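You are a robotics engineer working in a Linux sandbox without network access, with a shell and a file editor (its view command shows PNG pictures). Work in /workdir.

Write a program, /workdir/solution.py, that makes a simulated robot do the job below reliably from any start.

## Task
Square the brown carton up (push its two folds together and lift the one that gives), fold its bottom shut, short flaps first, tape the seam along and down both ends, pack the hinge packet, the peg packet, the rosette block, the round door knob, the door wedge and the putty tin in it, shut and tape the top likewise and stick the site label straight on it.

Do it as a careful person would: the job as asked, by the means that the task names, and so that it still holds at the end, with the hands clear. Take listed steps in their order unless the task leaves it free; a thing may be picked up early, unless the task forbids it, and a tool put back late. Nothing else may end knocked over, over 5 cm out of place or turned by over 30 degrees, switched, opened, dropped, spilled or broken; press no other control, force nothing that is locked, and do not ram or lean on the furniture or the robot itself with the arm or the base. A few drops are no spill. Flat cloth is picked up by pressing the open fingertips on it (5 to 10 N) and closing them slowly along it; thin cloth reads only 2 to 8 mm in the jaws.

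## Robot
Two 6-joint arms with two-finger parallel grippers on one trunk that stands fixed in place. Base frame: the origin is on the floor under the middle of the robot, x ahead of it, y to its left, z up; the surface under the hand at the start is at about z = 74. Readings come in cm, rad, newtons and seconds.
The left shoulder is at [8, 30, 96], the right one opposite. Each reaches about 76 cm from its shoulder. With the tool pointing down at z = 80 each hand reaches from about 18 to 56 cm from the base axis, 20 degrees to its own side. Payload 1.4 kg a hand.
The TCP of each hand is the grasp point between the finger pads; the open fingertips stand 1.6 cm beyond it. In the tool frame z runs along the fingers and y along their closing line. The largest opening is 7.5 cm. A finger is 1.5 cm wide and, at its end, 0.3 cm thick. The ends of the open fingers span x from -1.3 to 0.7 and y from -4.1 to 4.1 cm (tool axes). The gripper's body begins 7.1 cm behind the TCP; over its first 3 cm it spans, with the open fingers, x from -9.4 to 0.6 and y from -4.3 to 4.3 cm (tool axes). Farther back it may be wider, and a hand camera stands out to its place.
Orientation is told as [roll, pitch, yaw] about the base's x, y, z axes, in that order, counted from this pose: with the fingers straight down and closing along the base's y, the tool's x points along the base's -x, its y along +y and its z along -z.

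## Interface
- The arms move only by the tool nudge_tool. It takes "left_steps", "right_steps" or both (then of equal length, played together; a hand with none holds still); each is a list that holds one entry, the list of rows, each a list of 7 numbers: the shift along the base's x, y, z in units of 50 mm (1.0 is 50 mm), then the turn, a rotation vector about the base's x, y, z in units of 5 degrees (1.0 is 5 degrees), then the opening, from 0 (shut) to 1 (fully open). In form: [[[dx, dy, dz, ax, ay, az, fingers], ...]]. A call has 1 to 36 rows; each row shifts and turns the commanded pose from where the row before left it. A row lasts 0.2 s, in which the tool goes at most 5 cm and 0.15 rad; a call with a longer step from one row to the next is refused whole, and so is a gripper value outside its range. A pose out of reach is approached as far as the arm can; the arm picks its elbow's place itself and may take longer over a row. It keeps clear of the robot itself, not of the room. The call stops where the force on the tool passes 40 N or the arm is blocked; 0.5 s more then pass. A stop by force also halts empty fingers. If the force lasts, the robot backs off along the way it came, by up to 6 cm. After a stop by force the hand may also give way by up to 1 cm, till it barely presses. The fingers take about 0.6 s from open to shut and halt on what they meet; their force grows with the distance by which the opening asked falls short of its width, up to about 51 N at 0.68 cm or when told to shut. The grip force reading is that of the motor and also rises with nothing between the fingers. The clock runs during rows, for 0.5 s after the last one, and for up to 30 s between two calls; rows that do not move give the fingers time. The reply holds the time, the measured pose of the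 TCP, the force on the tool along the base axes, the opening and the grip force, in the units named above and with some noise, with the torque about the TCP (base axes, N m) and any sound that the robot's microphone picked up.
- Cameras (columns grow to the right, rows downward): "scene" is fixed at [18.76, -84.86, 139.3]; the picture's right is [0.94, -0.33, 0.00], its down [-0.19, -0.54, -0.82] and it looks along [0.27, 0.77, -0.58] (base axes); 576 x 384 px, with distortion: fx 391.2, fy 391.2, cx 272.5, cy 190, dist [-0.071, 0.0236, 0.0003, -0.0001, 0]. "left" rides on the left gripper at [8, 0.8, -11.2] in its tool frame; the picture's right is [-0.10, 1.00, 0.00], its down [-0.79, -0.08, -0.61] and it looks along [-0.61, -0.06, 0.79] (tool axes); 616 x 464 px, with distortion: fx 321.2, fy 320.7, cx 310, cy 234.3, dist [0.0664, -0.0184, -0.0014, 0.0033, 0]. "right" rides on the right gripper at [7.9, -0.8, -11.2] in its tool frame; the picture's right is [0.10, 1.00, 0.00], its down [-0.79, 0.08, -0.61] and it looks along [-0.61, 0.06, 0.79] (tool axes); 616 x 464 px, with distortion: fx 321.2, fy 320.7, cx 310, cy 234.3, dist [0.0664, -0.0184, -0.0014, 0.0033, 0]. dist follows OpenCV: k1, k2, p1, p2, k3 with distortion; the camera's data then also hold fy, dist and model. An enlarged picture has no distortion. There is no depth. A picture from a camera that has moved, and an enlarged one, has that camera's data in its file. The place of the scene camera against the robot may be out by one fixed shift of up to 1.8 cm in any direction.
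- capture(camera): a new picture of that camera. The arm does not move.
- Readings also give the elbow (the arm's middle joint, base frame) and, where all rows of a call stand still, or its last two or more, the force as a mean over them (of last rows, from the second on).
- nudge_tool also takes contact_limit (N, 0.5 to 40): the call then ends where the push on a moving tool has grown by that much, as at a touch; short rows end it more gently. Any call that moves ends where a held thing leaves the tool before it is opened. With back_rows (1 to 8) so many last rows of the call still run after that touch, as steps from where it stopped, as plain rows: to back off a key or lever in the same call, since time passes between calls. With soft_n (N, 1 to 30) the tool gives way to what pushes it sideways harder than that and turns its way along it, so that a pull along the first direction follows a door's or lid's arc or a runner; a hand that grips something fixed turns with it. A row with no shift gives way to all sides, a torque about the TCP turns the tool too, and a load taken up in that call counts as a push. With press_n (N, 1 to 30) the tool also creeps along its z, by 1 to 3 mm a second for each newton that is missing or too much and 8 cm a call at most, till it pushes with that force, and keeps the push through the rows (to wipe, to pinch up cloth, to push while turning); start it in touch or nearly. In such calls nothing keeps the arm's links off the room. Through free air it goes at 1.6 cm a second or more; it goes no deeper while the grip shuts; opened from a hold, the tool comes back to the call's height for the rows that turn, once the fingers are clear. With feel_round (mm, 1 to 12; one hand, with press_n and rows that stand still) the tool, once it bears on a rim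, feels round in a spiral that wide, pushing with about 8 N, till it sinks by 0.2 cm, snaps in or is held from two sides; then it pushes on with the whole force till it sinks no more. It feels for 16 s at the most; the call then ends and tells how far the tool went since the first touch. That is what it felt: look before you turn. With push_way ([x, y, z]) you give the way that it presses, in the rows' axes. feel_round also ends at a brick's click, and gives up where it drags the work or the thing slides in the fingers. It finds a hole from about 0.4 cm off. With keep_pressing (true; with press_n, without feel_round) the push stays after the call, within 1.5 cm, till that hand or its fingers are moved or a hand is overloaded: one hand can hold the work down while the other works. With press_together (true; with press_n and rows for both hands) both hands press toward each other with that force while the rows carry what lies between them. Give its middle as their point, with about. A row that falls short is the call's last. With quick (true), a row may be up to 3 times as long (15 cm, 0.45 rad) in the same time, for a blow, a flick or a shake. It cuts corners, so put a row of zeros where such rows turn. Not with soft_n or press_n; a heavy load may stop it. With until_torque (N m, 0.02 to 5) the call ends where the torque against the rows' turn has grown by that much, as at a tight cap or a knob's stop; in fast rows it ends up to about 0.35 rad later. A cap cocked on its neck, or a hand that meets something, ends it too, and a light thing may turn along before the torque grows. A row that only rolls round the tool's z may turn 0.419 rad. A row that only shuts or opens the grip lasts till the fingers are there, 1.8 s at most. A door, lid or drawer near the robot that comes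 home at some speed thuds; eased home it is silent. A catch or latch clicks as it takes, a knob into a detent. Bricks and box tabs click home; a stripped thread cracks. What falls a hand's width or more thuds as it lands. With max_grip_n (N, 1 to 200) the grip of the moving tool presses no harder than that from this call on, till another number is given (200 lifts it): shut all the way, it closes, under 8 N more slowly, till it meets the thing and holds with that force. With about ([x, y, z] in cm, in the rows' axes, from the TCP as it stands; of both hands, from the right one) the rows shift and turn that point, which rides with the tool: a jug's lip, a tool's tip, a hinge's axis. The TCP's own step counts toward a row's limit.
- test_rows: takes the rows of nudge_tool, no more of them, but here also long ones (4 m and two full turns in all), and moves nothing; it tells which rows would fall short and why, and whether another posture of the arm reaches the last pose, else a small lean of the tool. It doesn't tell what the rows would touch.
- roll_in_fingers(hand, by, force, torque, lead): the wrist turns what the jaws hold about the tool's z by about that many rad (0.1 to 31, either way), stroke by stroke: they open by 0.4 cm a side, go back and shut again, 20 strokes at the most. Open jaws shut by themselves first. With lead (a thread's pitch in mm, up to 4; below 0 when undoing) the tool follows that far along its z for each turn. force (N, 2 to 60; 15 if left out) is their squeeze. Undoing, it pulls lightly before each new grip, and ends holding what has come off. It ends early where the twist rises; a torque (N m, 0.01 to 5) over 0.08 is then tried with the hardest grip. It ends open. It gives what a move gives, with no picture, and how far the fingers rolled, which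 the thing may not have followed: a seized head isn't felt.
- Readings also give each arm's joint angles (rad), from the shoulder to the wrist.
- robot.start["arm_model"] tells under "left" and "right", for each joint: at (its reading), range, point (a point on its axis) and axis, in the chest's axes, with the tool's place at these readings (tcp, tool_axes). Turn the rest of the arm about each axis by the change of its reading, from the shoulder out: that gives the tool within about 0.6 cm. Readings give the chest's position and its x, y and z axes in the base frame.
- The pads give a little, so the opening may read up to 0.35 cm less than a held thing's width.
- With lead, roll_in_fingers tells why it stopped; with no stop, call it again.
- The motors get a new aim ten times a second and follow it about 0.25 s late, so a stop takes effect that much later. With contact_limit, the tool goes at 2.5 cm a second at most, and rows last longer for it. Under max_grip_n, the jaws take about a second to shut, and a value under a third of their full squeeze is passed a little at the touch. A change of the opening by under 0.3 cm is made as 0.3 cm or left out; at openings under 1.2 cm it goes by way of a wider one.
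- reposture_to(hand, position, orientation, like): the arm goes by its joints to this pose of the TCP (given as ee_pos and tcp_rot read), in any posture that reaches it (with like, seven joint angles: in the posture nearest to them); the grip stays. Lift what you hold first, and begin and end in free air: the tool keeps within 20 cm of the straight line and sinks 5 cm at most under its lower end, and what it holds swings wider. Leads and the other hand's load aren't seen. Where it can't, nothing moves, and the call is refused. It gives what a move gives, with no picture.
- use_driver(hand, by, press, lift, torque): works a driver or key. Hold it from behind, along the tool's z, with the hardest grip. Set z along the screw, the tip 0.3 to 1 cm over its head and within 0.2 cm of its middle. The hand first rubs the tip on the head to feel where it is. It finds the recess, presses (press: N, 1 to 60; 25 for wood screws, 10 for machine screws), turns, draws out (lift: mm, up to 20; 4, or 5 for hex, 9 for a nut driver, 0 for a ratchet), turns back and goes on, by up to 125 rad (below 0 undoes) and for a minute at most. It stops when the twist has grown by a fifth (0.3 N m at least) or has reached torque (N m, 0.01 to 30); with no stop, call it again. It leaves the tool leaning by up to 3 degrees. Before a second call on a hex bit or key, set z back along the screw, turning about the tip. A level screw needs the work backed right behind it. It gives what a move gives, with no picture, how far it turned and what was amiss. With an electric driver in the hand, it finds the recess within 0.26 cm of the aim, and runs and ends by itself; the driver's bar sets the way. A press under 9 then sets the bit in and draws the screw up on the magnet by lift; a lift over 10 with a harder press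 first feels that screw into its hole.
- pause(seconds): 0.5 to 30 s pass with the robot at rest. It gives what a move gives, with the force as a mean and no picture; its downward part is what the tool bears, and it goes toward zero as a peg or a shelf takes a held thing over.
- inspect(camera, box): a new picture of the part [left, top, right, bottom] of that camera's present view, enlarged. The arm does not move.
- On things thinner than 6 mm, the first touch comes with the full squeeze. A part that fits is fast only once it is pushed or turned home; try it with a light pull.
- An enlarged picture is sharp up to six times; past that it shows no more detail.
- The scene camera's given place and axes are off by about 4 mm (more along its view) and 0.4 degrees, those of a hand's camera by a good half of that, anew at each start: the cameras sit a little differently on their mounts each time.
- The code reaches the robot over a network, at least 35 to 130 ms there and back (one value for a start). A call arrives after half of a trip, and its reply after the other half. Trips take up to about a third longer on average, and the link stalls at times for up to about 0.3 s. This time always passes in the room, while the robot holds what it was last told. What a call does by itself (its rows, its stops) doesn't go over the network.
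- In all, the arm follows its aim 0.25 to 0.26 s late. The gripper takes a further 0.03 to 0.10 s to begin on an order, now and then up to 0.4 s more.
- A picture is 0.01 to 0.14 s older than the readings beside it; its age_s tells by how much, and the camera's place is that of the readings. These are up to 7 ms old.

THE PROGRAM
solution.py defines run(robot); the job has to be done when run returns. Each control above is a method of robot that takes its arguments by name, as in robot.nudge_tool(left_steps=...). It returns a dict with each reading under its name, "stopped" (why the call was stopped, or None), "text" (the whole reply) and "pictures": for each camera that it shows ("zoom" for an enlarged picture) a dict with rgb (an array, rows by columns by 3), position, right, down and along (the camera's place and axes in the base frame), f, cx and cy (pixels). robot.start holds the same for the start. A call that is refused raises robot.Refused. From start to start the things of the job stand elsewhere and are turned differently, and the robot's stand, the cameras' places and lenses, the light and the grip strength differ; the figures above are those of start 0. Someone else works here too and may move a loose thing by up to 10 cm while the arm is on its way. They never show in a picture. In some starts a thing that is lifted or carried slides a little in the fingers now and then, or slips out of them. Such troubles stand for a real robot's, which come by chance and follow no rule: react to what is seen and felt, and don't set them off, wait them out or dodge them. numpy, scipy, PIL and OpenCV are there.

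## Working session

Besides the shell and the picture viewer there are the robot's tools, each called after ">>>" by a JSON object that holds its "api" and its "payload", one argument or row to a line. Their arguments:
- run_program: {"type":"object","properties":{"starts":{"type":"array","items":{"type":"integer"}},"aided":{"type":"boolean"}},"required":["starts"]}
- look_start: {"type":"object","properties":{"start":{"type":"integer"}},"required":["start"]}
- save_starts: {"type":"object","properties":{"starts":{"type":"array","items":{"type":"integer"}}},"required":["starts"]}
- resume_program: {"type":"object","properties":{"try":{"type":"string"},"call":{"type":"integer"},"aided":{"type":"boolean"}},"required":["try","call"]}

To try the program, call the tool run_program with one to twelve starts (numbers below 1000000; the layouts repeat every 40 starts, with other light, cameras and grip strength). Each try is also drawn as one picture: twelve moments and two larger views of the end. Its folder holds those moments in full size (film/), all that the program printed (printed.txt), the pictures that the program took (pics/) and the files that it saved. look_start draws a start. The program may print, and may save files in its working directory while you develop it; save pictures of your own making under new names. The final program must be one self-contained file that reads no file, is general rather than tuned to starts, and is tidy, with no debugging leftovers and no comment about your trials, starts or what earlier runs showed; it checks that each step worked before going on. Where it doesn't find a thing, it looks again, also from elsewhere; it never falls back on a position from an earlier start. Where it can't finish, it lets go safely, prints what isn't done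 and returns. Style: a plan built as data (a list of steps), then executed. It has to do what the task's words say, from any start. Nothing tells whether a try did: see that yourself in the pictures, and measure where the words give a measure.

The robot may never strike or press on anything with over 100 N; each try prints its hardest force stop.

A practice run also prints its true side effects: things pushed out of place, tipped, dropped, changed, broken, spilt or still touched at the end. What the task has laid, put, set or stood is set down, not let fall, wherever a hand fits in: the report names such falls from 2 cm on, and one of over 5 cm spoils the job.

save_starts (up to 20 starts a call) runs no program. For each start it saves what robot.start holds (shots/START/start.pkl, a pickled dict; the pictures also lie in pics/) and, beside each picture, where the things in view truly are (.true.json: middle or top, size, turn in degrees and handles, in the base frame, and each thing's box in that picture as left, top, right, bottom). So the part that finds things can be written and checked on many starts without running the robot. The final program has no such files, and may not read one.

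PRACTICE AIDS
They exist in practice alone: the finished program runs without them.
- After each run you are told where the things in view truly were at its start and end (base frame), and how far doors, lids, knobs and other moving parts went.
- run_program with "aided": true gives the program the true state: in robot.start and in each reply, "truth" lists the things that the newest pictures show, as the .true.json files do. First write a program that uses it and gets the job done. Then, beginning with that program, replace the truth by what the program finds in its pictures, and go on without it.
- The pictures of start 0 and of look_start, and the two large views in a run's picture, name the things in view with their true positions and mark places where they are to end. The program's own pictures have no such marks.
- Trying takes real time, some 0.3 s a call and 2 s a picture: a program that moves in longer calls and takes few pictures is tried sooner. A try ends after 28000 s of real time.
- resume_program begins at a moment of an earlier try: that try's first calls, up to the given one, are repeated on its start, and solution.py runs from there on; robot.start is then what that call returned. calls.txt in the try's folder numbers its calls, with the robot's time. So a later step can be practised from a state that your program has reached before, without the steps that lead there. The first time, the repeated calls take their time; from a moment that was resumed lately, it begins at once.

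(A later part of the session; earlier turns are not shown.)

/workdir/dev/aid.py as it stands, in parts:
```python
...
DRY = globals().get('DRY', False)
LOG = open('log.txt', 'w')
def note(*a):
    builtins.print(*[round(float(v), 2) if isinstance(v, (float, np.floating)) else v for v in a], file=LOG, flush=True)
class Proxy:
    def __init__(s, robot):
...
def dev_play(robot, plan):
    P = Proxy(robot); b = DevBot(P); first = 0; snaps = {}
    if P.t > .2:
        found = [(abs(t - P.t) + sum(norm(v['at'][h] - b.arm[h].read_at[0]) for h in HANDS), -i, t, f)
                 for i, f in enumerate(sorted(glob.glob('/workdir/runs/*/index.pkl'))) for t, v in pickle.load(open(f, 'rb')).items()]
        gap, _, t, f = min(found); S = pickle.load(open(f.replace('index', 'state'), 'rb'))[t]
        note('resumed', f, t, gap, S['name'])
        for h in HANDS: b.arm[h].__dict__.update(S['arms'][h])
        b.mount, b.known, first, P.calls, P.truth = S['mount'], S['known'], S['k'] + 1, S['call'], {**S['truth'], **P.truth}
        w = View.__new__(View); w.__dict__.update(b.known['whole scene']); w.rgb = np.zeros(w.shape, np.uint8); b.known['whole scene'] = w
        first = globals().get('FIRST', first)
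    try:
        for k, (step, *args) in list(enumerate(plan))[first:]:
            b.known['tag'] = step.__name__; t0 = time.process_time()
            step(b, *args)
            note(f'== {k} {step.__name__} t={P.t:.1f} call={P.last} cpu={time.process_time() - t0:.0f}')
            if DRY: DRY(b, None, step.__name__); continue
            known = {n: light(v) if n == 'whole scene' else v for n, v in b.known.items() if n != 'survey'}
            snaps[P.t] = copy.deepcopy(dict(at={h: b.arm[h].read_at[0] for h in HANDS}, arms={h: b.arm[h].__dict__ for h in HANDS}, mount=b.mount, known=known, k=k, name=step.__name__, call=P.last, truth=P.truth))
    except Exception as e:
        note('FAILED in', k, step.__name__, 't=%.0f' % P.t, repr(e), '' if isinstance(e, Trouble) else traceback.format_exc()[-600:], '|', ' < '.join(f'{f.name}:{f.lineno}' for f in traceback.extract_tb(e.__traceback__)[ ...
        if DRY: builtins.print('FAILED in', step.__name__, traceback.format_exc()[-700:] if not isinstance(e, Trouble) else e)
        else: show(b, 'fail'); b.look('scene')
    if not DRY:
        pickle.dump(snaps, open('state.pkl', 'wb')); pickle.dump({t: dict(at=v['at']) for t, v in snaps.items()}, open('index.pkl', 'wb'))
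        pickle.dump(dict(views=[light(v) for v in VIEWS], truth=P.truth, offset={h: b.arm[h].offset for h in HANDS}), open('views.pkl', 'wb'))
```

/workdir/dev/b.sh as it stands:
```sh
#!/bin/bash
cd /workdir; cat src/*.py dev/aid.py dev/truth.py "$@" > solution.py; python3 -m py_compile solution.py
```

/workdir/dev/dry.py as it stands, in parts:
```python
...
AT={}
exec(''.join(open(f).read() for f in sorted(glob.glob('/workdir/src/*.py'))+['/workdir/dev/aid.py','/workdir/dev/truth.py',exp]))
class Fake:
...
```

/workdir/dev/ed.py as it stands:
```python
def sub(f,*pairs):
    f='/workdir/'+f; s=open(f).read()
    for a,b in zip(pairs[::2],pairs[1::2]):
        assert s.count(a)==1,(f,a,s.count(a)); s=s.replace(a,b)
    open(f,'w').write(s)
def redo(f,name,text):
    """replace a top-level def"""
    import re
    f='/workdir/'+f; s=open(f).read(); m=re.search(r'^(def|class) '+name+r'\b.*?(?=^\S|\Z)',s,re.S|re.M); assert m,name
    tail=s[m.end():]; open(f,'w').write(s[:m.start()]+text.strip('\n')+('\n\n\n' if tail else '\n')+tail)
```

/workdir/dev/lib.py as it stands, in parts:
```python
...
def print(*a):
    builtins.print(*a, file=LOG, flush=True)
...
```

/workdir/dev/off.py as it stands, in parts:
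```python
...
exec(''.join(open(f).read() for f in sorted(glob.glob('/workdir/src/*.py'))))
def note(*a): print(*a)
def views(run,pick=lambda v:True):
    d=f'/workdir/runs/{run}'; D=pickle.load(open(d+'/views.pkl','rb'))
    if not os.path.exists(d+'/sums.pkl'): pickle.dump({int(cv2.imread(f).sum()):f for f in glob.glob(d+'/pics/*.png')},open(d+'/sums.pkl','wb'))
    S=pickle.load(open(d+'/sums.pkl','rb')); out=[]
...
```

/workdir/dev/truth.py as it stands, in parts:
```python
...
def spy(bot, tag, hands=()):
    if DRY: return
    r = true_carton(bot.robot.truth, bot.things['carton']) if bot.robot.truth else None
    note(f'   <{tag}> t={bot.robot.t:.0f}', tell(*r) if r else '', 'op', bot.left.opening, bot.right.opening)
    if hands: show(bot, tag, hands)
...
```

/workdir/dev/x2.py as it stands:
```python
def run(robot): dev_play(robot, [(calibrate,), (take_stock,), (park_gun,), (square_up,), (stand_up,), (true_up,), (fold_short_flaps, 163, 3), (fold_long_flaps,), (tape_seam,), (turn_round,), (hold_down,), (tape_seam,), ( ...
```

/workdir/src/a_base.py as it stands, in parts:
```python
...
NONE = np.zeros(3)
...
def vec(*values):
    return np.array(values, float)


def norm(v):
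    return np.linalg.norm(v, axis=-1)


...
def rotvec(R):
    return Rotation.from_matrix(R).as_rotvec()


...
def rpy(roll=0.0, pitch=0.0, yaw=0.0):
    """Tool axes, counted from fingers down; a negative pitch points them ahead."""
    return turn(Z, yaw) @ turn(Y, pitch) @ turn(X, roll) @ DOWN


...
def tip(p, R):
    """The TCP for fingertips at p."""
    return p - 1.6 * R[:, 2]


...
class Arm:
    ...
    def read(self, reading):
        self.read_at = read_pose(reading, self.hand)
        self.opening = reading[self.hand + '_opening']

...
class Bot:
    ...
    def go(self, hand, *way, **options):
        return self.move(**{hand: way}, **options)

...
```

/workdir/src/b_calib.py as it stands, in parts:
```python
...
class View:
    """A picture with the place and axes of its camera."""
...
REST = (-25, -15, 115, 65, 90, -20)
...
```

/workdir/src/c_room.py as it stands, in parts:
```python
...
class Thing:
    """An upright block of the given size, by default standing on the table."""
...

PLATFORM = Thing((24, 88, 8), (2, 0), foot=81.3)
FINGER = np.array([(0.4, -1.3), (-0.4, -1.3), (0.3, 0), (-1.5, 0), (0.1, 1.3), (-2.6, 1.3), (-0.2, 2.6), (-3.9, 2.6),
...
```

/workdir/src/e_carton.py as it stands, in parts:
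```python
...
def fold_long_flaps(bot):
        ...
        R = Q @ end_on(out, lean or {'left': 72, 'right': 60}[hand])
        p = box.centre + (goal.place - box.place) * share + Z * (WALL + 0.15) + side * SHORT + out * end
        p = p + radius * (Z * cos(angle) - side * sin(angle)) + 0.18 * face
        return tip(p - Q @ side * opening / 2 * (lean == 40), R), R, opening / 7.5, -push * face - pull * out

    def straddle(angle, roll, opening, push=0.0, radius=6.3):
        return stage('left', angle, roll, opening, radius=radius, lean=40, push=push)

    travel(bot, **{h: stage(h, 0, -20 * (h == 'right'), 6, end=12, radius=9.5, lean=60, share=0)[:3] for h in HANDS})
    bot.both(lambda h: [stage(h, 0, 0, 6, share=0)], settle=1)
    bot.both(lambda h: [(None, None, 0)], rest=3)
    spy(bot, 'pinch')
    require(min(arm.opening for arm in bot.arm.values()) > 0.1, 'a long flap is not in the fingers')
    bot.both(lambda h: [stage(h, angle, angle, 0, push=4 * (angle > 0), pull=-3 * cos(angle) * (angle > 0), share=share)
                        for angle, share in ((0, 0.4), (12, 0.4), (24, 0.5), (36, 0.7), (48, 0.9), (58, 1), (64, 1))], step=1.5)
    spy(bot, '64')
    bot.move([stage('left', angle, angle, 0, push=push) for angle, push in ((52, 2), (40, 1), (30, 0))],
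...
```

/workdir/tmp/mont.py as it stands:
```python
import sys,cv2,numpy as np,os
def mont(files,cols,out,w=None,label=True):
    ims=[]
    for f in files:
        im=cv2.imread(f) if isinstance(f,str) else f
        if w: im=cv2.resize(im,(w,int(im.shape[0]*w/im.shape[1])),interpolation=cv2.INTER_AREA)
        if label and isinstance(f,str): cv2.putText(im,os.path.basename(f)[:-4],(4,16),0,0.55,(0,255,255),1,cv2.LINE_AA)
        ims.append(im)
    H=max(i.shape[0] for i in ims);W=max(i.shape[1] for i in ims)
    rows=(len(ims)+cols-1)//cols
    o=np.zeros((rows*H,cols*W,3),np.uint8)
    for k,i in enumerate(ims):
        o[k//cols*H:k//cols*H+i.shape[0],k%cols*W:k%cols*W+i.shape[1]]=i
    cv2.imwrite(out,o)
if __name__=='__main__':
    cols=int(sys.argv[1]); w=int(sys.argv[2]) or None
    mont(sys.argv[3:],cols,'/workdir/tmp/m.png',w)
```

```bash
cd /workdir; sed -i "s/stage(h, 0, -20 \* (h == 'right'), 6, end=12, radius=9.5, lean=60/stage(h, 0, 20 * (h == 'right'), 6, end=12, radius=9.5, lean=60/" src/e_carton.py; python3 dev/dry.py dev/x2.py 0 1; dev/b.sh dev/x2.py
```

```text
  1 fold_long_flaps: margin -0.01 r [ 54.  -9. 100.] q=[ 10.  60.  20.  88.  31. -77.] Lfold_long_flaps:18
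t 630
```

>>> {"api": "run_program", "payload": {
  "starts": [0,1,5],
  "aided": true
}}

```text
start 0: the program crashed; ended at 86 s after 57 calls; force stops 0; side effects: site carton is still touched; site carton back is still touched; picture: runs/058_start0/film.png
truly, at the start (base frame, cm): brown carton middle [43.5, 4.0, 74.2], turned -90.0 degrees; hinge packet middle [35.1, 28.1, 75.4], turned -179.0 degrees; brown carton inside top [39.0, 4.0, 82.8], turned -90.0 degrees; peg packet middle [32.9, 41.0, 75.7], turned -21.0 degrees; rosette block middle [62.6, 12.4, 75.2], turned -23.0 degrees; round door knob middle [46.6, 30.4, 75.9], turned 103.0 degrees; door wedge middle [59.4, 23.2, 75.5], turned -88.0 degrees; putty tin middle [63.4, 35.5, 75.7], turned -34.0 degrees; site label middle [42.0, -50.0, 81.5], turned -90.0 degrees; brown carton back bottom flap middle [34.1, -13.0, 75.2], turned to 0.0 degrees (shut 90.0, open 0.0); brown carton front bottom flap middle [34.1, 4.0, 74.2], turned to 0.0 degrees (shut 90.0, open 0.0); brown carton left bottom flap middle [34.5, 7.5, 74.9], turned to 0.0 degrees (shut 90.0, open 0.0); brown carton right bottom flap middle [34.5, -16.5, 74.5], turned to -0.0 degrees (shut 90.0, open 0.0); brown carton back wall middle [43.5, -13.0, 75.2], turned to 178.0 degrees (shut 90.0, open 0.0); brown carton left wall middle [43.5, 7.5, 74.9], turned to 2.0 degrees (shut 90.0, open 0.0); brown carton right wall middle [43.5, -16.5, 74.5], turned to 2.0 degrees (shut 90.0, open 0.0)
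truly, at the end (base frame, cm): brown carton middle [43.6, 5.0, 74.5], turned -90.0 degrees; hinge packet middle [35.1, 28.1, 75.4], turned -179.0 degrees; brown carton inside top [39.1, 5.2, 83.2], turned -90.0 degrees; peg packet middle [32.9, 41.0, 75.7], turned -21.0 degrees; rosette block middle [62.6, 12.4, 75.2], turned -23.0 degrees; round door knob middle [46.6, 30.4, 75.9], turned 103.0 degrees; door wedge middle [59.4, 23.2, 75.5], turned -88.0 degrees; putty tin middle [63.4, 35.5, 75.7], turned -34.0 degrees; site label middle [42.0, -50.0, 81.5], turned -90.0 degrees; brown carton right wall middle [43.8, -15.4, 75.9], turned to 6.1 degrees (shut 90.0, open 0.0); brown carton left wall middle [43.6, 8.6, 75.7], turned to 6.1 degrees (shut 90.0, open 0.0); brown carton left top flap middle [52.6, 8.7, 75.7], turned to 0.0 degrees (shut 90.0, open 0.0); brown carton right top flap middle [52.8, -15.3, 76.0], turned to -0.0 degrees (shut 90.0, open 0.0); brown carton back wall middle [43.7, -11.8, 77.1], turned to 173.9 degrees (shut 90.0, open 0.0); brown carton right bottom flap middle [34.8, -15.4, 75.9], turned to -0.0 degrees (shut 90.0, open 0.0); brown carton left bottom flap middle [34.6, 8.6, 75.7], turned to 0.0 degrees (shut 90.0, open 0.0)
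truly, parts that move: brown carton back bottom flap turns from 90 (shut) to 0 (open) degrees: 0 at the start, 0 to 0 on the way, 0 at the end; brown carton front bottom flap turns from 90 (shut) to 0 (open) degrees: 0 at the start, 0 to 0 on the way, 0 at the end; brown carton left bottom flap turns from 90 (shut) to 0 (open) degrees: 0 at the start, 0 to 0 on the way, 0 at the end; brown carton right bottom flap turns from 90 (shut) to 0 (open) degrees: -0 at the start, -0 to -0 on the way, -0 at the end; brown carton back wall turns from 90 (shut) to 0 (open) degrees: 178 at the start, 171.6 to 178 on the way, 173.9 at the end; brown carton left wall turns from 90 (shut) to 0 (open) degrees: 2 at the start, 2 to 8.4 on the way, 6.1 at the end; brown carton right wall turns from 90 (shut) to 0 (open) degrees: 2 at the start, 2 to 8.4 on the way, 6.1 at the end; brown carton back top flap turns from 90 (shut) to 0 (open) degrees: 0 at the start, 0 to 0 on the way, 0 at the end
Traceback (most recent call last):
  File "solution.py", line 1275, in run
    def run(robot): dev_play(robot, [(calibrate,), (take_stock,), (park_gun,), (square_up,), (stand_up,), (true_up,), (fold_short_flaps, 163, 3), (fold_long_flaps,), (tape_seam,), (turn_round,), (hold_down,), (tape_seam,), (lay_over,), (stand_up,), (fold_short_flaps, 155, 30), (fold_long_flaps,), (tape_seam,), (turn_round,), (hold_down,), (tape_seam,), (return_gun,)])
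                    ~~~~~~~~^^^^^^^^^^^^^^^^^^^^^^^^^^^^^^^^^^^^^^^^^^^^^^^^^^^^^^^^^^^^^^^^^^^^^^^^^^^^^^^^^^^^^^^^^^^^^^^^^^^^^^^^^^^^^^^^^^^^^^^^^^^^^^^^^^^^^^^^^^^^^^^^^^^^^^^^^^^^^^^^^^^^^^^^^^^^^^^^^^^^^^^^^^^^^^^^^^^^^^^^^^^^^^^^^^^^^^^^^^^^^^^^^^^^^^^^^^^^^^^^^^^^^^^^^^^^^^^^^^^^^^^^^^^^^^^^^^^^^^^^^^^^^^^^^^^^^^^^^^^^^^^^^^^^^^^^^^^^^^^^^^^^^^^^^^^^^^^^^^^^^^
  File "solution.py", line 1191, in dev_play
    pickle.dump(snaps, open('state.pkl', 'wb')); pickle.dump({t: dict(at=v['at']) for t, v in snaps.items()}, open('index.pkl', 'wb'))
    ~~~~~~~~~~~^^^^^^^^^^^^^^^^^^^^^^^^^^^^^^^^
_pickle.PicklingError: Can't pickle <class '<run_path>.Thing'>: import of module '<run_path>' failed

start 1: the program crashed; ended at 123 s after 72 calls; force stops 0; side effects: none; picture: runs/058_start1/film.png
truly, at the start (base frame, cm): brown carton middle [51.4, 7.5, 74.2], turned -82.0 degrees; hinge packet middle [55.8, 35.1, 75.4], turned 174.0 degrees; brown carton inside top [47.0, 6.9, 82.8], turned -82.0 degrees; peg packet middle [41.8, 29.2, 75.7], turned 12.0 degrees; rosette block middle [58.8, 25.9, 75.2], turned -161.0 degrees; round door knob middle [71.4, 27.9, 75.9], turned -109.0 degrees; door wedge middle [66.3, 39.3, 75.5], turned -24.0 degrees; putty tin middle [47.2, 49.9, 75.7], turned 116.0 degrees; site label middle [51.7, -48.6, 81.5], turned -111.0 degrees; brown carton front bottom flap middle [42.1, 6.2, 74.2], turned to 0.0 degrees (shut 90.0, open 0.0); brown carton back bottom flap middle [44.5, -10.6, 75.2], turned to 0.0 degrees (shut 90.0, open 0.0); brown carton left bottom flap middle [42.0, 9.8, 74.9], turned to 0.0 degrees (shut 90.0, open 0.0); brown carton right bottom flap middle [45.4, -14.0, 74.5], turned to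 -0.0 degrees (shut 90.0, open 0.0); brown carton back wall middle [53.8, -9.3, 75.2], turned to 178.0 degrees (shut 90.0, open 0.0); brown carton left wall middle [50.9, 11.0, 74.9], turned to 2.0 degrees (shut 90.0, open 0.0); brown carton front top flap middle [60.7, 8.8, 74.2], turned to 0.0 degrees (shut 90.0, open 0.0)
truly, at the end (base frame, cm): hinge packet middle [55.7, 36.0, 75.4], turned -174.0 degrees; brown carton inside top [46.3, 15.7, 82.8], turned -86.0 degrees; peg packet middle [41.8, 29.6, 75.7], turned 7.0 degrees; rosette block middle [59.7, 31.2, 75.2], turned -175.0 degrees; round door knob middle [71.4, 27.9, 75.9], turned -109.0 degrees; door wedge middle [66.3, 39.3, 75.5], turned -24.0 degrees; putty tin middle [47.2, 49.9, 75.7], turned 116.0 degrees; site label middle [51.7, -48.6, 81.5], turned -111.0 degrees; brown carton left bottom flap middle [41.5, 18.9, 74.9], turned to -0.1 degrees (shut 90.0, open 0.0); blue tape gun middle [39.3, -37.1, 76.9], turned 45.0 degrees; brown carton front bottom flap middle [41.4, 15.4, 74.2], turned to 0.1 degrees (shut 90.0, open 0.0); brown carton left wall middle [50.5, 19.5, 74.9], turned to 2.0 degrees (shut 90.0, open 0.0); brown carton back bottom flap middle [42.5, -1.6, 75.2], turned to 0.1 degrees (shut 90.0, open 0.0); brown carton left top flap middle [59.5, 20.1, 74.9], turned to 0.1 degrees (shut 90.0, open 0.0); brown carton back wall middle [51.8, -1.0, 75.2], turned to 178.0 degrees (shut 90.0, open 0.0); brown carton front top flap middle [60.1, 16.6, 74.2], turned to 0.1 degrees (shut 90.0, open 0.0)
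truly, parts that move: brown carton front bottom flap turns from 90 (shut) to 0 (open) degrees: 0 at the start, 0 to 0.1 on the way, 0.1 at the end; brown carton back bottom flap turns from 90 (shut) to 0 (open) degrees: 0 at the start, 0 to 0.1 on the way, 0.1 at the end; brown carton left bottom flap turns from 90 (shut) to 0 (open) degrees: 0 at the start, -0.1 to 0 on the way, -0.1 at the end; brown carton right bottom flap turns from 90 (shut) to 0 (open) degrees: -0 at the start, -0 to -0 on the way, -0 at the end; brown carton back wall turns from 90 (shut) to 0 (open) degrees: 178 at the start, 178 to 178 on the way, 178 at the end; brown carton left wall turns from 90 (shut) to 0 (open) degrees: 2 at the start, 2 to 2 on the way, 2 at the end; brown carton front top flap turns from 90 (shut) to 0 (open) degrees: 0 at the start, 0 to 0.1 on the way, 0.1 at the end; brown carton left top flap turns from 90 (shut) to 0 (open) degrees: 0 at the start, 0 to 0.1 on the way, 0.1 at the end
Traceback (most recent call last):
  File "solution.py", line 1275, in run
    def run(robot): dev_play(robot, [(calibrate,), (take_stock,), (park_gun,), (square_up,), (stand_up,), (true_up,), (fold_short_flaps, 163, 3), (fold_long_flaps,), (tape_seam,), (turn_round,), (hold_down,), (tape_seam,), (lay_over,), (stand_up,), (fold_short_flaps, 155, 30), (fold_long_flaps,), (tape_seam,), (turn_round,), (hold_down,), (tape_seam,), (return_gun,)])
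                    ~~~~~~~~^^^^^^^^^^^^^^^^^^^^^^^^^^^^^^^^^^^^^^^^^^^^^^^^^^^^^^^^^^^^^^^^^^^^^^^^^^^^^^^^^^^^^^^^^^^^^^^^^^^^^^^^^^^^^^^^^^^^^^^^^^^^^^^^^^^^^^^^^^^^^^^^^^^^^^^^^^^^^^^^^^^^^^^^^^^^^^^^^^^^^^^^^^^^^^^^^^^^^^^^^^^^^^^^^^^^^^^^^^^^^^^^^^^^^^^^^^^^^^^^^^^^^^^^^^^^^^^^^^^^^^^^^^^^^^^^^^^^^^^^^^^^^^^^^^^^^^^^^^^^^^^^^^^^^^^^^^^^^^^^^^^^^^^^^^^^^^^^^^^^^^
  File "solution.py", line 1191, in dev_play
    pickle.dump(snaps, open('state.pkl', 'wb')); pickle.dump({t: dict(at=v['at']) for t, v in snaps.items()}, open('index.pkl', 'wb'))
    ~~~~~~~~~~~^^^^^^^^^^^^^^^^^^^^^^^^^^^^^^^^
_pickle.PicklingError: Can't pickle <class '<run_path>.Thing'>: import of module '<run_path>' failed

start 5: the program ran to its end; ended at 60 s after 43 calls; force stops 0; side effects: site tape gun is still touched; picture: runs/058_start5/film.png
truly, at the start (base frame, cm): brown carton middle [46.5, 27.8, 74.2], turned -86.0 degrees; hinge packet middle [51.2, 57.0, 75.4], turned 30.0 degrees; brown carton inside top [42.1, 27.4, 82.8], turned -86.0 degrees; peg packet middle [31.3, 47.6, 75.7], turned -11.0 degrees; rosette block middle [37.3, 61.1, 75.2], turned -152.0 degrees; round door knob middle [40.0, 46.9, 75.9], turned -90.0 degrees; door wedge middle [51.2, 46.8, 75.5], turned 162.0 degrees; putty tin middle [67.3, 41.1, 75.7], turned 4.0 degrees; site label middle [41.3, -31.4, 81.5], turned -93.0 degrees; brown carton back bottom flap middle [38.4, 10.1, 75.2], turned to 0.0 degrees (shut 90.0, open 0.0); brown carton back wall middle [47.7, 10.8, 75.2], turned to 178.0 degrees (shut 90.0, open 0.0); blue tape gun middle [46.8, -11.6, 76.9], turned -4.0 degrees; brown carton front bottom flap middle [37.2, 27.1, 74.2], turned to 0.0 degrees (shut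 90.0, open 0.0); brown carton left bottom flap middle [37.3, 30.6, 74.9], turned to 0.0 degrees (shut 90.0, open 0.0); brown carton back top flap middle [57.1, 11.5, 75.2], turned to 0.0 degrees (shut 90.0, open 0.0); brown carton left wall middle [46.3, 31.3, 74.9], turned to 2.0 degrees (shut 90.0, open 0.0)
truly, at the end (base frame, cm): brown carton middle [46.5, 27.8, 74.2], turned -86.0 degrees; hinge packet middle [51.2, 57.0, 75.4], turned 30.0 degrees; brown carton inside top [42.1, 27.4, 82.8], turned -86.0 degrees; peg packet middle [31.3, 47.6, 75.7], turned -11.0 degrees; rosette block middle [37.3, 61.1, 75.2], turned -152.0 degrees; round door knob middle [40.0, 46.9, 75.9], turned -90.0 degrees; door wedge middle [51.2, 46.8, 75.5], turned 162.0 degrees; putty tin middle [67.3, 41.1, 75.7], turned 4.0 degrees; site label middle [41.3, -31.4, 81.5], turned -93.0 degrees; blue tape gun middle [51.9, -10.3, 77.3], turned -9.0 degrees; brown carton right bottom flap middle [39.0, 6.7, 74.5], turned to -0.0 degrees (shut 90.0, open 0.0); brown carton right wall middle [48.0, 7.3, 74.5], turned to 2.0 degrees (shut 90.0, open 0.0); label feeder middle [43.9, -31.5, 77.7], turned -93.0 degrees; brown carton back bottom flap middle [38.4, 10.1, 75.2], turned to 0.0 degrees (shut 90.0, open 0.0); brown carton back wall middle [47.7, 10.8, 75.2], turned to 178.0 degrees (shut 90.0, open 0.0); brown carton right top flap middle [57.0, 8.0, 74.5], turned to -0.0 degrees (shut 90.0, open 0.0)
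truly, parts that move: brown carton back bottom flap turns from 90 (shut) to 0 (open) degrees: 0 at the start, 0 to 0 on the way, 0 at the end; brown carton back wall turns from 90 (shut) to 0 (open) degrees: 178 at the start, 178 to 178 on the way, 178 at the end; brown carton front bottom flap turns from 90 (shut) to 0 (open) degrees: 0 at the start, 0 to 0 on the way, 0 at the end; brown carton left bottom flap turns from 90 (shut) to 0 (open) degrees: 0 at the start, 0 to 0 on the way, 0 at the end; brown carton back top flap turns from 90 (shut) to 0 (open) degrees: 0 at the start, 0 to 0 on the way, 0 at the end; brown carton left wall turns from 90 (shut) to 0 (open) degrees: 2 at the start, 2 to 2 on the way, 2 at the end; brown carton left top flap turns from 90 (shut) to 0 (open) degrees: 0 at the start, 0 to 0 on the way, 0 at the end; brown carton front top flap turns from 90 (shut) to 0 (open) degrees: 0 at the start, 0 to 0 on the way, 0 at the end
```

```bash
cd /workdir; python3 - <<'E'
import sys; sys.path.insert(0,'dev')
from ed import *
sub('dev/aid.py',"LOG = open('log.txt', 'w')","""LOG = open('log.txt', 'w')
import sys, types
SOL = sys.modules['sol'] = types.ModuleType('sol')
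for _c in (Thing, Carton): _c.__module__ = 'sol'; setattr(SOL, _c.__name__, _c)""",
"mount=b.mount, known=known,","mount=b.mount, known=known, things=b.things,","        w = View.__new__","        b.things = S['things']\n        w = View.__new__")
sub('dev/off.py',"def note(*a): print(*a)","""def note(*a): print(*a)
import types
SOL = sys.modules['sol'] = types.ModuleType('sol')
for _c in (Thing, Carton): _c.__module__ = 'sol'; setattr(SOL, _c.__name__, _c)""")
E
cat > dev/l.sh <<'E'
#!/bin/bash
# dev/l.sh [run number] [from pattern] : logs of the last run
cd /workdir/runs; n=${1:-$(ls | tail -1 | cut -c1-3)}; for d in ${n}_*; do echo "#### $d"; if [ -n "$2" ]; then sed -n "/$2/,\$p" $d/log.txt; else cat $d/log.txt; fi | grep -v '^   !! t=[0-9]* heard: rip || *$' | cut -c1-${W:-230}; done
E
dev/l.sh
```

```text
#### 058_start0
== 0 calibrate t=46.1 call=33 cpu=6
layout 0 [39.  0. 74.]
== 1 take_stock t=46.1 call=33 cpu=0
park 3.07 [ 28.65 -39.63  76.9 ] 40
   <taken> t=58  centre err [-0.  -0.2 -0. ] rot [-0.  0.  1.]
   <lifted> t=60  centre err [-0.3 -0.3 -0.4] rot [-0.  2.  1.]
   <over> t=65  centre err [-0.4 -0.9 -0.5] rot [-0.  1.  1.]
   <laid>  off [ 1.1 -1.2  0. ] yaw 0.0 tilt 0
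== 2 park_gun t=69.8 call=49 cpu=1
touch [ 0.26  0.23 -0.33] [0.64 0.06 0.05]
fold [0.65 2.01 0.23]
   !! t=86 stopped in row 9 (right hand): the arm was blocked (hand on something outside); the commanded pose is now the measured one || stopped in row 9 (right hand): the arm was blocked (hand on something outside); the commanded
FAILED in 3 square_up t=86 Trouble('a move was stopped')  | require:26 < move:274 < square_up:752
[fail] t=86 l p=[43.8 17.9 75.2] dp=[0. 0. 0.] dR=[0. 0. 0.] P=[0. 0. 0.] op=0.0 gf=36.4
[fail] t=86 r p=[ 44.  -23.4  78.4] dp=[0. 0. 0.] dR=[0. 0. 0.] P=[0. 0. 0.] op=0.0 gf=36.1
#### 058_start1
== 0 calibrate t=49.6 call=33 cpu=8
layout 1 [45.  0. 74.]
== 1 take_stock t=49.6 call=33 cpu=0
park 2.94 [ 38.87 -36.8   76.9 ] 46
   <taken> t=62  centre err [ 0.  -0.7  0. ] rot [-0.  1. -1.]
   <lifted> t=64  centre err [-0.1 -0.8 -0.1] rot [-0.  1. -1.]
   <over> t=69  centre err [-0.1  0.6 -0.2] rot [-0.  1. -1.]
   <laid>  off [ 0.4 -0.3  0. ] yaw -1.0 tilt 0
== 2 park_gun t=73.5 call=49 cpu=1
touch [0.11 0.08 0.32] [ 0.82 -0.2  -0.04]
fold [ 0.15  2.12 -0.04]
   <pop> t=89 xy=[51.8  4.8] yaw=-1 skew=-88 up=[0 0 0 0] lo=[0 0 0 0] op 0.0 0.0
   <88> t=95 xy=[51.7  6. ] yaw=3 skew=-88 up=[0 0 0 0] lo=[0 0 0 0] op 0.0 0.0
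   <22> t=98 xy=[51.7  6. ] yaw=3 skew=-88 up=[0 0 0 0] lo=[0 0 0 0] op 0.0 0.0
   <90> t=105 xy=[51.7  6. ] yaw=3 skew=-88 up=[0 0 0 0] lo=[0 0 0 0] op 0.0 5.05
   <press> t=108 xy=[51.7  6. ] yaw=3 skew=-88 up=[0 0 0 0] lo=[0 0 0 0] op 0.0 5.05
   <139> t=114 xy=[51.3  6.8] yaw=4 skew=-88 up=[0 0 0 0] lo=[0 0 0 0] op 0.0 5.05
   seen xy=[51.3  6.8] yaw=4 skew=-88 up=[0 0 0 0] lo=[0 0 0 0]
FAILED in 3 square_up t=123 Trouble('the carton has not stayed open')  | require:26 < square_up:783
[fail] t=123 l p=[ 39.3  17.1 107.2] dp=[0.2 0.1 0.1] dR=[-0. -1.  0.] P=[-0.1 -0.1 -0.2] op=7.49 gf=0.1
[fail] t=123 r p=[ 39.5 -22.2 107.7] dp=[0.5 0.1 0.6] dR=[ 1. -1. -1.] P=[ 0.9  0.5 -1.6] op=7.49 gf=0.0
#### 058_start5
== 0 calibrate t=47.6 call=33 cpu=8
layout 5 [39.  0. 74.]
== 1 take_stock t=47.6 call=33 cpu=0
park 5.0 [ 41.85 -50.74  76.9 ] 30
FAILED in 2 park_gun t=60 Trouble('the handle of the tape gun is not in the fingers')  | require:26 < take_gun:1029 < park_gun:1064
[fail] t=60 l p=[25.7 40.8 98.9] dp=[-0.1 -0.1  0.1] dR=[-0.  0.  0.] P=[ 0.3  0.2 -0.6] op=7.49 gf=0.0
[fail] t=60 r p=[ 43.1 -12.3  79.5] dp=[3.4 0.5 2.5] dR=[ 2. -8. -2.] P=[  2.7   2.4 -14. ] op=0.0 gf=45.4
```

```bash
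cd /workdir/runs; ls 058_start5/film 058_start5/pics | tail -22 | tr '\n' ' '; tail -12 058_start5/calls.txt | cut -c1-150; ls 058_start1/film; cd ..; python3 tmp/mont.py 3 520 runs/058_start5/film/*1[01]*  $(ls runs/058_start5/pics/*.png | tail -3) runs/058_start1/film/*0[89]*
```

```text
025_left.json 025_left.png 026_right.json 026_right.png 029_left.json 029_left.png 030_right.json 030_right.png 032_left.json 032_left.png 033_right.json 033_right.png 036_left.json 036_left.png 037_right.json 037_right.png 041_right.json 041_right.png 042_zoom.json 042_zoom.png 051_scene.json 051_scene.png 32 38.1 s capture
33 47.6 s nudge_tool
34 50.5 s nudge_tool
35 50.5 s capture
36 50.6 s inspect
37 53.1 s nudge_tool
38 54.0 s nudge_tool
39 55.0 s nudge_tool
40 56.4 s nudge_tool
41 57.5 s nudge_tool
42 59.5 s nudge_tool
43 59.5 s capture
00_0s.png
01_10s.png
02_27s.png
03_33s.png
04_50s.png
05_62s.png
06_73s.png
07_85s.png
08_98s.png
09_105s.png
10_118s.png
11_123s.png
```

View /workdir/tmp/m.png

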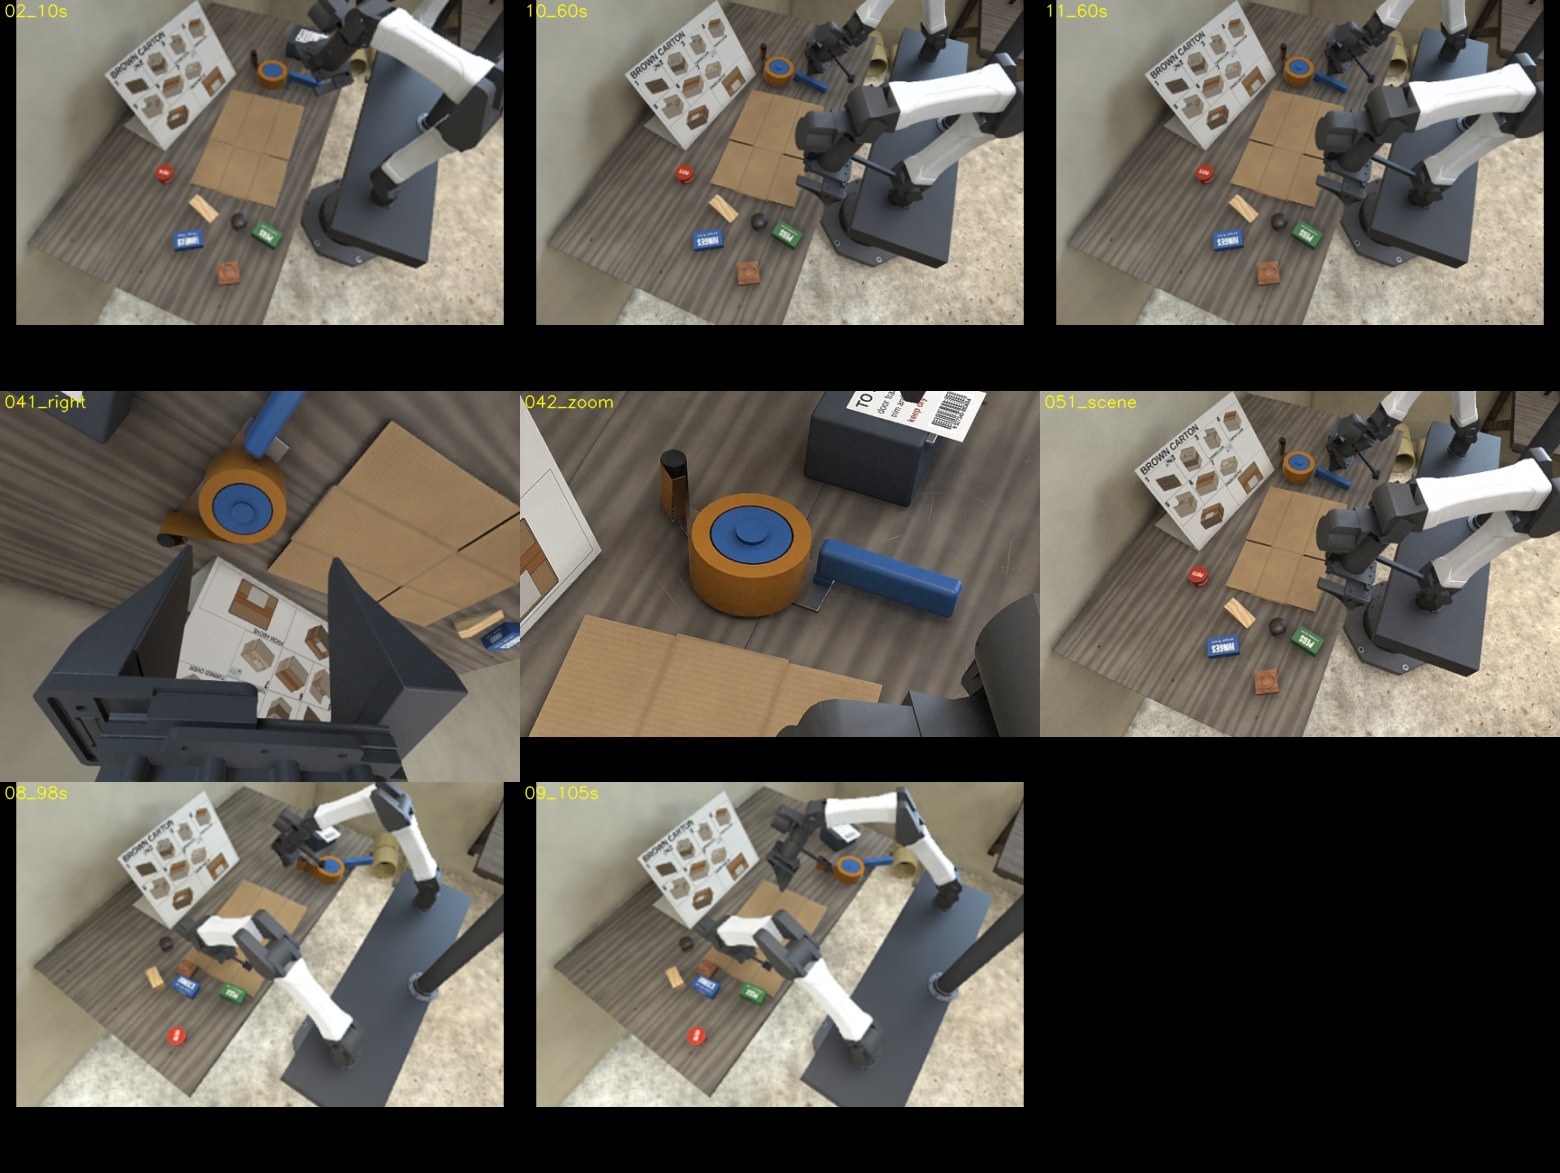

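```bash
cd /workdir; cat > dev/x3.py <<'E'
def blocked(b):
    a = b.right
    def lag(tag):
        p, R = a.read_at; note(tag, 'lag', norm(SENT[0] - p).round(1), np.round(norm(rotvec(SENT[1] @ R.T)), 2), 'F', b.robot.reply['right_contact_force'], 'M', b.robot.reply['right_moment'])
    for R, name in ((rpy(0, 0, 0), 'vert'), (rpy(0, -25, 0), 'p25'), (rpy(30, 0, 0), 'r30')):
        p = tip(vec(30, -22, 74), R)
        for mode in ('one', 'many', 'slow'):
            b.go('right', (p + 6 * Z, R, 0, NONE)); b.go('right', (p + 1.5 * Z,), (p - .5 * Z,), step=.6, rest=1)
            top = 30 if name == 'vert' else 22
            try:
                if mode == 'one': b.go('right', (None, None, None, -top * Z), rest=2)
                elif mode == 'slow': b.go('right', *[(None, None, None, -f * Z) for f in np.arange(1, top + 1)], rest=2)
                else:
                    for f in np.linspace(0, top, 6)[1:]: b.go('right', (None, None, None, -f * Z), rest=2)
                SENT = a.sent; lag(name + ' ' + mode + ' OK')
            except Trouble: note(name, mode, 'STOP', f if mode == 'many' else '')
            b.go('right', (None, None, None, NONE))
def run(robot): dev_play(robot, [(to_posture, REST), (blocked,)])
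E
dev/b.sh dev/x3.py; grep -l blocked runs/*/log.txt; grep -h -B2 blocked runs/0[0-5][0-7]*/log.txt | cut -c1-200 | head -20
```

```text
runs/015_start0/log.txt
runs/035_start0/log.txt
runs/037_start0/log.txt
runs/046_start0/log.txt
runs/049_start0/log.txt
runs/052_start0/log.txt
runs/058_start0/log.txt
F 25 th 2.0 tilt 3 [-1.2 19.7  4.7] [  0.9 -19.6  -1.6] [ 43.21 -22.96  76.99]
F 30 th 2.0 tilt 3 [ 0.1 23.6  3.8] [  0.8 -22.5  -1.2] [ 43.42 -22.76  77.23]
   !! stops so far: 1 | stopped in row 4 (right hand): the arm was blocked; the commanded pose is now the measured one || stopped: stopped in row 4 (right hand): the arm was blocked; the commanded pos
--
   !! taken || stopped: None
resumed /workdir/runs/034_start0/state.pkl 25.2 0.71
   !! stopped in row 27 (left hand): the arm was blocked (arm near the robot's body); the commanded pose is now the measured one || stopped: stopped in row 27 (left hand): the arm was blocked (arm nea
[at] t=32.7 l p=[28.6  -1.63 88.36] dp=[0. 0. 0.] dR=[0. 0. 0.] F=[ 0.  -1.  -0.3] op=7.5 gf=0.0 stopped in row 27 (left hand): the arm was blocked (arm near the robot's body); the commanded pose is n
--
[70] t=99.4 r p=[32.93 -3.96 97.54] dp=[-3.11  1.76  1.37] dR=[2.7 2.3 6.6] F=[-13.3   2.   19.2] op=0.0 gf=36.9 
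<70> m=[40.23  0.94 87.56] a=106/0.00 s=16/-0.00 th=90 bbf=12 fbf=12 ftf=-6 lbf=78 rbf=78
   !! stopped in row 2 (left hand): the arm was blocked (hand on something outside); the commanded pose is now the measured one || stopped: stopped in row 2 (left hand): the arm was blocked (hand on s
--
[hold] t=193.0 r p=[33.45 -3.9  97.74] dp=[-2.34  1.41  3.56] dR=[7.8 5.1 0.8] F=[-2. -6. 27.] P=[  9.7   9.  -28.4] op=2.35 gf=50.6 
<hold> m=[37.2   0.88 87.37] a=95/0.00 s=7/0.03 th=92 bbf=31 btf=-2 fbf=47 lbf=91 ltf=3 rbf=90
   !! stopped in row 29 (right hand): the arm was blocked; the commanded pose is now the measured one || stopped: stopped in row 29 (right hand): the arm was blocked; the commanded pose is now the mea
--
near read [-14.4   1.2  -3.1] true [-15.6  -0.5  -4.7] w [-0.99  0.1   0.  ] phi 7 P [-0.5  0.  -0.4] m [ 0.  0. -0.] []
touch read [-11.7   0.8  -3.5] true [-13.5  -0.8  -5.1] w [-1.    0.09  0.03] phi 7 P [-0.9  2.6  1.5] m [ 0.1  0.  -0. ] []
   !! heard: rip | stopped in row 5 (right hand): the arm was blocked; the commanded pose is now the measured one || stopped: stopped in row 5 (right hand): the arm was blocked; the commanded pose is 
```

>>> {"api": "run_program", "payload": {
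  "starts": [4]
}}

```text
start 4: the program ran to its end; ended at 46 s after 20 calls; force stops 0; side effects: none; picture: runs/059_start4/film.png
truly, at the start (base frame, cm): brown carton middle [43.5, 9.0, 74.2], turned -90.0 degrees; hinge packet middle [33.0, 27.0, 75.4], turned -2.0 degrees; brown carton inside top [39.0, 9.0, 82.8], turned -90.0 degrees; peg packet middle [54.7, 45.6, 75.7], turned 99.0 degrees; rosette block middle [44.4, 44.9, 75.2], turned 128.0 degrees; round door knob middle [63.0, 40.1, 75.9], turned -90.0 degrees; door wedge middle [30.7, 42.6, 75.5], turned 96.0 degrees; putty tin middle [61.6, 13.4, 75.7], turned -26.0 degrees; site label middle [42.0, -45.0, 81.5], turned -90.0 degrees; label feeder middle [44.6, -45.0, 77.7], turned -90.0 degrees; blue tape gun middle [45.9, -30.3, 76.9], turned 5.0 degrees; brown carton right bottom flap middle [34.5, -11.5, 74.5], turned to -0.0 degrees (shut 90.0, open 0.0); brown carton right wall middle [43.5, -11.5, 74.5], turned to 2.0 degrees (shut 90.0, open 0.0); brown carton back bottom flap middle [34.1, -8.0, 75.2], turned to 0.0 degrees (shut 90.0, open 0.0); brown carton back wall middle [43.5, -8.0, 75.2], turned to 178.0 degrees (shut 90.0, open 0.0); brown carton back top flap middle [52.9, -8.0, 75.2], turned to 0.0 degrees (shut 90.0, open 0.0)
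truly, at the end (base frame, cm): brown carton middle [43.5, 9.0, 74.2], turned -90.0 degrees; hinge packet middle [33.0, 27.0, 75.4], turned -2.0 degrees; brown carton inside top [39.0, 9.0, 82.8], turned -90.0 degrees; peg packet middle [54.7, 45.6, 75.7], turned 99.0 degrees; rosette block middle [44.4, 44.9, 75.2], turned 128.0 degrees; round door knob middle [63.0, 40.1, 75.9], turned -90.0 degrees; door wedge middle [30.7, 42.6, 75.5], turned 96.0 degrees; putty tin middle [61.6, 13.4, 75.7], turned -26.0 degrees; site label middle [42.0, -45.0, 81.5], turned -90.0 degrees; brown carton right bottom flap middle [34.5, -11.5, 74.5], turned to -0.0 degrees (shut 90.0, open 0.0); brown carton back bottom flap middle [34.1, -8.0, 75.2], turned to 0.0 degrees (shut 90.0, open 0.0); brown carton right wall middle [43.5, -11.5, 74.5], turned to 2.0 degrees (shut 90.0, open 0.0); brown carton back wall middle [43.5, -8.0, 75.2], turned to 178.0 degrees (shut 90.0, open 0.0); blue tape gun middle [45.9, -30.3, 76.9], turned 5.0 degrees; label feeder middle [44.6, -45.0, 77.7], turned -90.0 degrees; brown carton back top flap middle [52.9, -8.0, 75.2], turned to 0.0 degrees (shut 90.0, open 0.0)
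truly, parts that move: brown carton right bottom flap turns from 90 (shut) to 0 (open) degrees: -0 at the start, -0 to -0 on the way, -0 at the end; brown carton right wall turns from 90 (shut) to 0 (open) degrees: 2 at the start, 2 to 2 on the way, 2 at the end; brown carton back bottom flap turns from 90 (shut) to 0 (open) degrees: 0 at the start, 0 to 0 on the way, 0 at the end; brown carton back wall turns from 90 (shut) to 0 (open) degrees: 178 at the start, 178 to 178 on the way, 178 at the end; brown carton back top flap turns from 90 (shut) to 0 (open) degrees: 0 at the start, 0 to 0 on the way, 0 at the end; brown carton left bottom flap turns from 90 (shut) to 0 (open) degrees: 0 at the start, 0 to 0 on the way, 0 at the end; brown carton front bottom flap turns from 90 (shut) to 0 (open) degrees: 0 at the start, 0 to 0 on the way, 0 at the end; brown carton left wall turns from 90 (shut) to 0 (open) degrees: 2 at the start, 2 to 2 on the way, 2 at the end
```

```bash
cd /workdir; W=150 dev/l.sh
```

```text
#### 059_start4
== 0 to_posture t=1.8 call=1 cpu=0
vert one OK lag 3.8 0.02 F [0.6, -0.7, 36.5] M [0.05, 0.02, -0.02]
vert many OK lag 3.9 0.02 F [-2.0, -1.5, 38.6] M [0.03, -0.02, -0.01]
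vert slow OK lag 3.8 0.03 F [-0.8, -0.6, 38.0] M [-0.01, 0.06, 0.0]
   !! t=46 right hand out of reach, approached as far as the arm can: row 2 (row 2: the arm would meet the robot's body; short by 0.3 cm and 0.0 rad) 
FAILED in 1 blocked t=46 Trouble('a move was stopped')  | require:26 < move:274 < go:301 < blocked:1286
[fail] t=46 l p=[25.8 40.9 98.8] dp=[-0.  0. -0.] dR=[-0. -0.  0.] P=[ 0.  -0.4  0.7] op=7.49 gf=0.0
[fail] t=46 r p=[ 28.9 -22.3  80.2] dp=[0. 0. 0.] dR=[0. 0. 0.] P=[0. 0. 0.] op=0.0 gf=46.0
```

```bash
cd /workdir; python3 - <<'E'
import sys; sys.path.insert(0,'dev')
from ed import *
sub('src/c_room.py',"Thing((24, 88, 8), (2, 0), foot=81.3)","Thing((27, 91, 11), (2, 0), foot=79.8)")
sub('dev/x3.py',"((rpy(0, 0, 0), 'vert'), (rpy(0, -25, 0), 'p25'), (rpy(30, 0, 0), 'r30'))","((rpy(30, 0, 0), 'r30'),(rpy(42, 0, 0), 'r42'),(rpy(0, -25, 0), 'p25'))","vec(30, -22, 74)","vec(33, -41, 74)","30 if name == 'vert' else 22","26",
"except Trouble: note(name, mode, 'STOP', f if mode == 'many' else '')","except Trouble: note(name, mode, 'STOP', f if mode == 'many' else '', b.robot.reply['right_contact_force'], b.robot.reply['right_moment'])")
s=open('dev/x3.py').read().replace("vec(33, -41, 74)","vec(36, -22, 74)"); open('dev/x3.py','w').write(s)
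E
dev/b.sh dev/x3.py
```

```text
(no output)
```

>>> {"api": "run_program", "payload": {
  "starts": [9]
}}

```text
start 9: the program ran to its end; ended at 106 s after 45 calls; force stops 0; side effects: none; picture: runs/060_start9/film.png
truly, at the start (base frame, cm): brown carton middle [49.5, 22.0, 74.2], turned -88.0 degrees; hinge packet middle [40.8, 40.5, 75.4], turned -28.0 degrees; brown carton inside top [45.1, 21.8, 82.8], turned -88.0 degrees; peg packet middle [73.4, 47.2, 75.7], turned -77.0 degrees; rosette block middle [53.8, 51.0, 75.2], turned -68.0 degrees; round door knob middle [45.4, 58.0, 75.9], turned 170.0 degrees; door wedge middle [65.3, 38.6, 75.5], turned -10.0 degrees; putty tin middle [64.9, 55.9, 75.7], turned -59.0 degrees; site label middle [63.0, -31.9, 81.5], turned -97.0 degrees; brown carton back bottom flap middle [40.8, 4.7, 75.2], turned to 0.0 degrees (shut 90.0, open 0.0); brown carton right bottom flap middle [41.3, 1.2, 74.5], turned to -0.0 degrees (shut 90.0, open 0.0); brown carton left bottom flap middle [40.4, 25.2, 74.9], turned to 0.0 degrees (shut 90.0, open 0.0); brown carton back wall middle [50.2, 5.0, 75.2], turned to 178.0 degrees (shut 90.0, open 0.0); brown carton front bottom flap middle [40.2, 21.6, 74.2], turned to 0.0 degrees (shut 90.0, open 0.0); brown carton left wall middle [49.4, 25.5, 74.9], turned to 2.0 degrees (shut 90.0, open 0.0); brown carton back top flap middle [59.6, 5.4, 75.2], turned to 0.0 degrees (shut 90.0, open 0.0)
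truly, at the end (base frame, cm): brown carton middle [49.5, 22.0, 74.2], turned -88.0 degrees; hinge packet middle [40.8, 40.5, 75.4], turned -28.0 degrees; brown carton inside top [45.1, 21.8, 82.8], turned -88.0 degrees; peg packet middle [73.4, 47.2, 75.7], turned -77.0 degrees; rosette block middle [53.8, 51.0, 75.2], turned -68.0 degrees; round door knob middle [45.4, 58.0, 75.9], turned 170.0 degrees; door wedge middle [65.3, 38.6, 75.5], turned -10.0 degrees; putty tin middle [64.9, 55.9, 75.7], turned -59.0 degrees; site label middle [63.0, -31.9, 81.5], turned -97.0 degrees; brown carton right bottom flap middle [41.3, 1.2, 74.5], turned to -0.0 degrees (shut 90.0, open 0.0); brown carton back bottom flap middle [40.8, 4.7, 75.2], turned to 0.0 degrees (shut 90.0, open 0.0); brown carton right wall middle [50.3, 1.5, 74.5], turned to 2.0 degrees (shut 90.0, open 0.0); blue tape gun middle [60.5, -12.6, 76.9], turned -7.0 degrees; brown carton left bottom flap middle [40.4, 25.2, 74.9], turned to 0.0 degrees (shut 90.0, open 0.0); brown carton back wall middle [50.2, 5.0, 75.2], turned to 178.0 degrees (shut 90.0, open 0.0); label feeder middle [65.6, -32.2, 77.7], turned -97.0 degrees
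truly, parts that move: brown carton back bottom flap turns from 90 (shut) to 0 (open) degrees: 0 at the start, 0 to 0 on the way, 0 at the end; brown carton right bottom flap turns from 90 (shut) to 0 (open) degrees: -0 at the start, -0 to -0 on the way, -0 at the end; brown carton left bottom flap turns from 90 (shut) to 0 (open) degrees: 0 at the start, 0 to 0 on the way, 0 at the end; brown carton back wall turns from 90 (shut) to 0 (open) degrees: 178 at the start, 178 to 178 on the way, 178 at the end; brown carton front bottom flap turns from 90 (shut) to 0 (open) degrees: 0 at the start, 0 to 0 on the way, 0 at the end; brown carton left wall turns from 90 (shut) to 0 (open) degrees: 2 at the start, 2 to 2 on the way, 2 at the end; brown carton back top flap turns from 90 (shut) to 0 (open) degrees: 0 at the start, 0 to 0 on the way, 0 at the end; brown carton left top flap turns from 90 (shut) to 0 (open) degrees: 0 at the start, 0 to 0 on the way, 0 at the end
```

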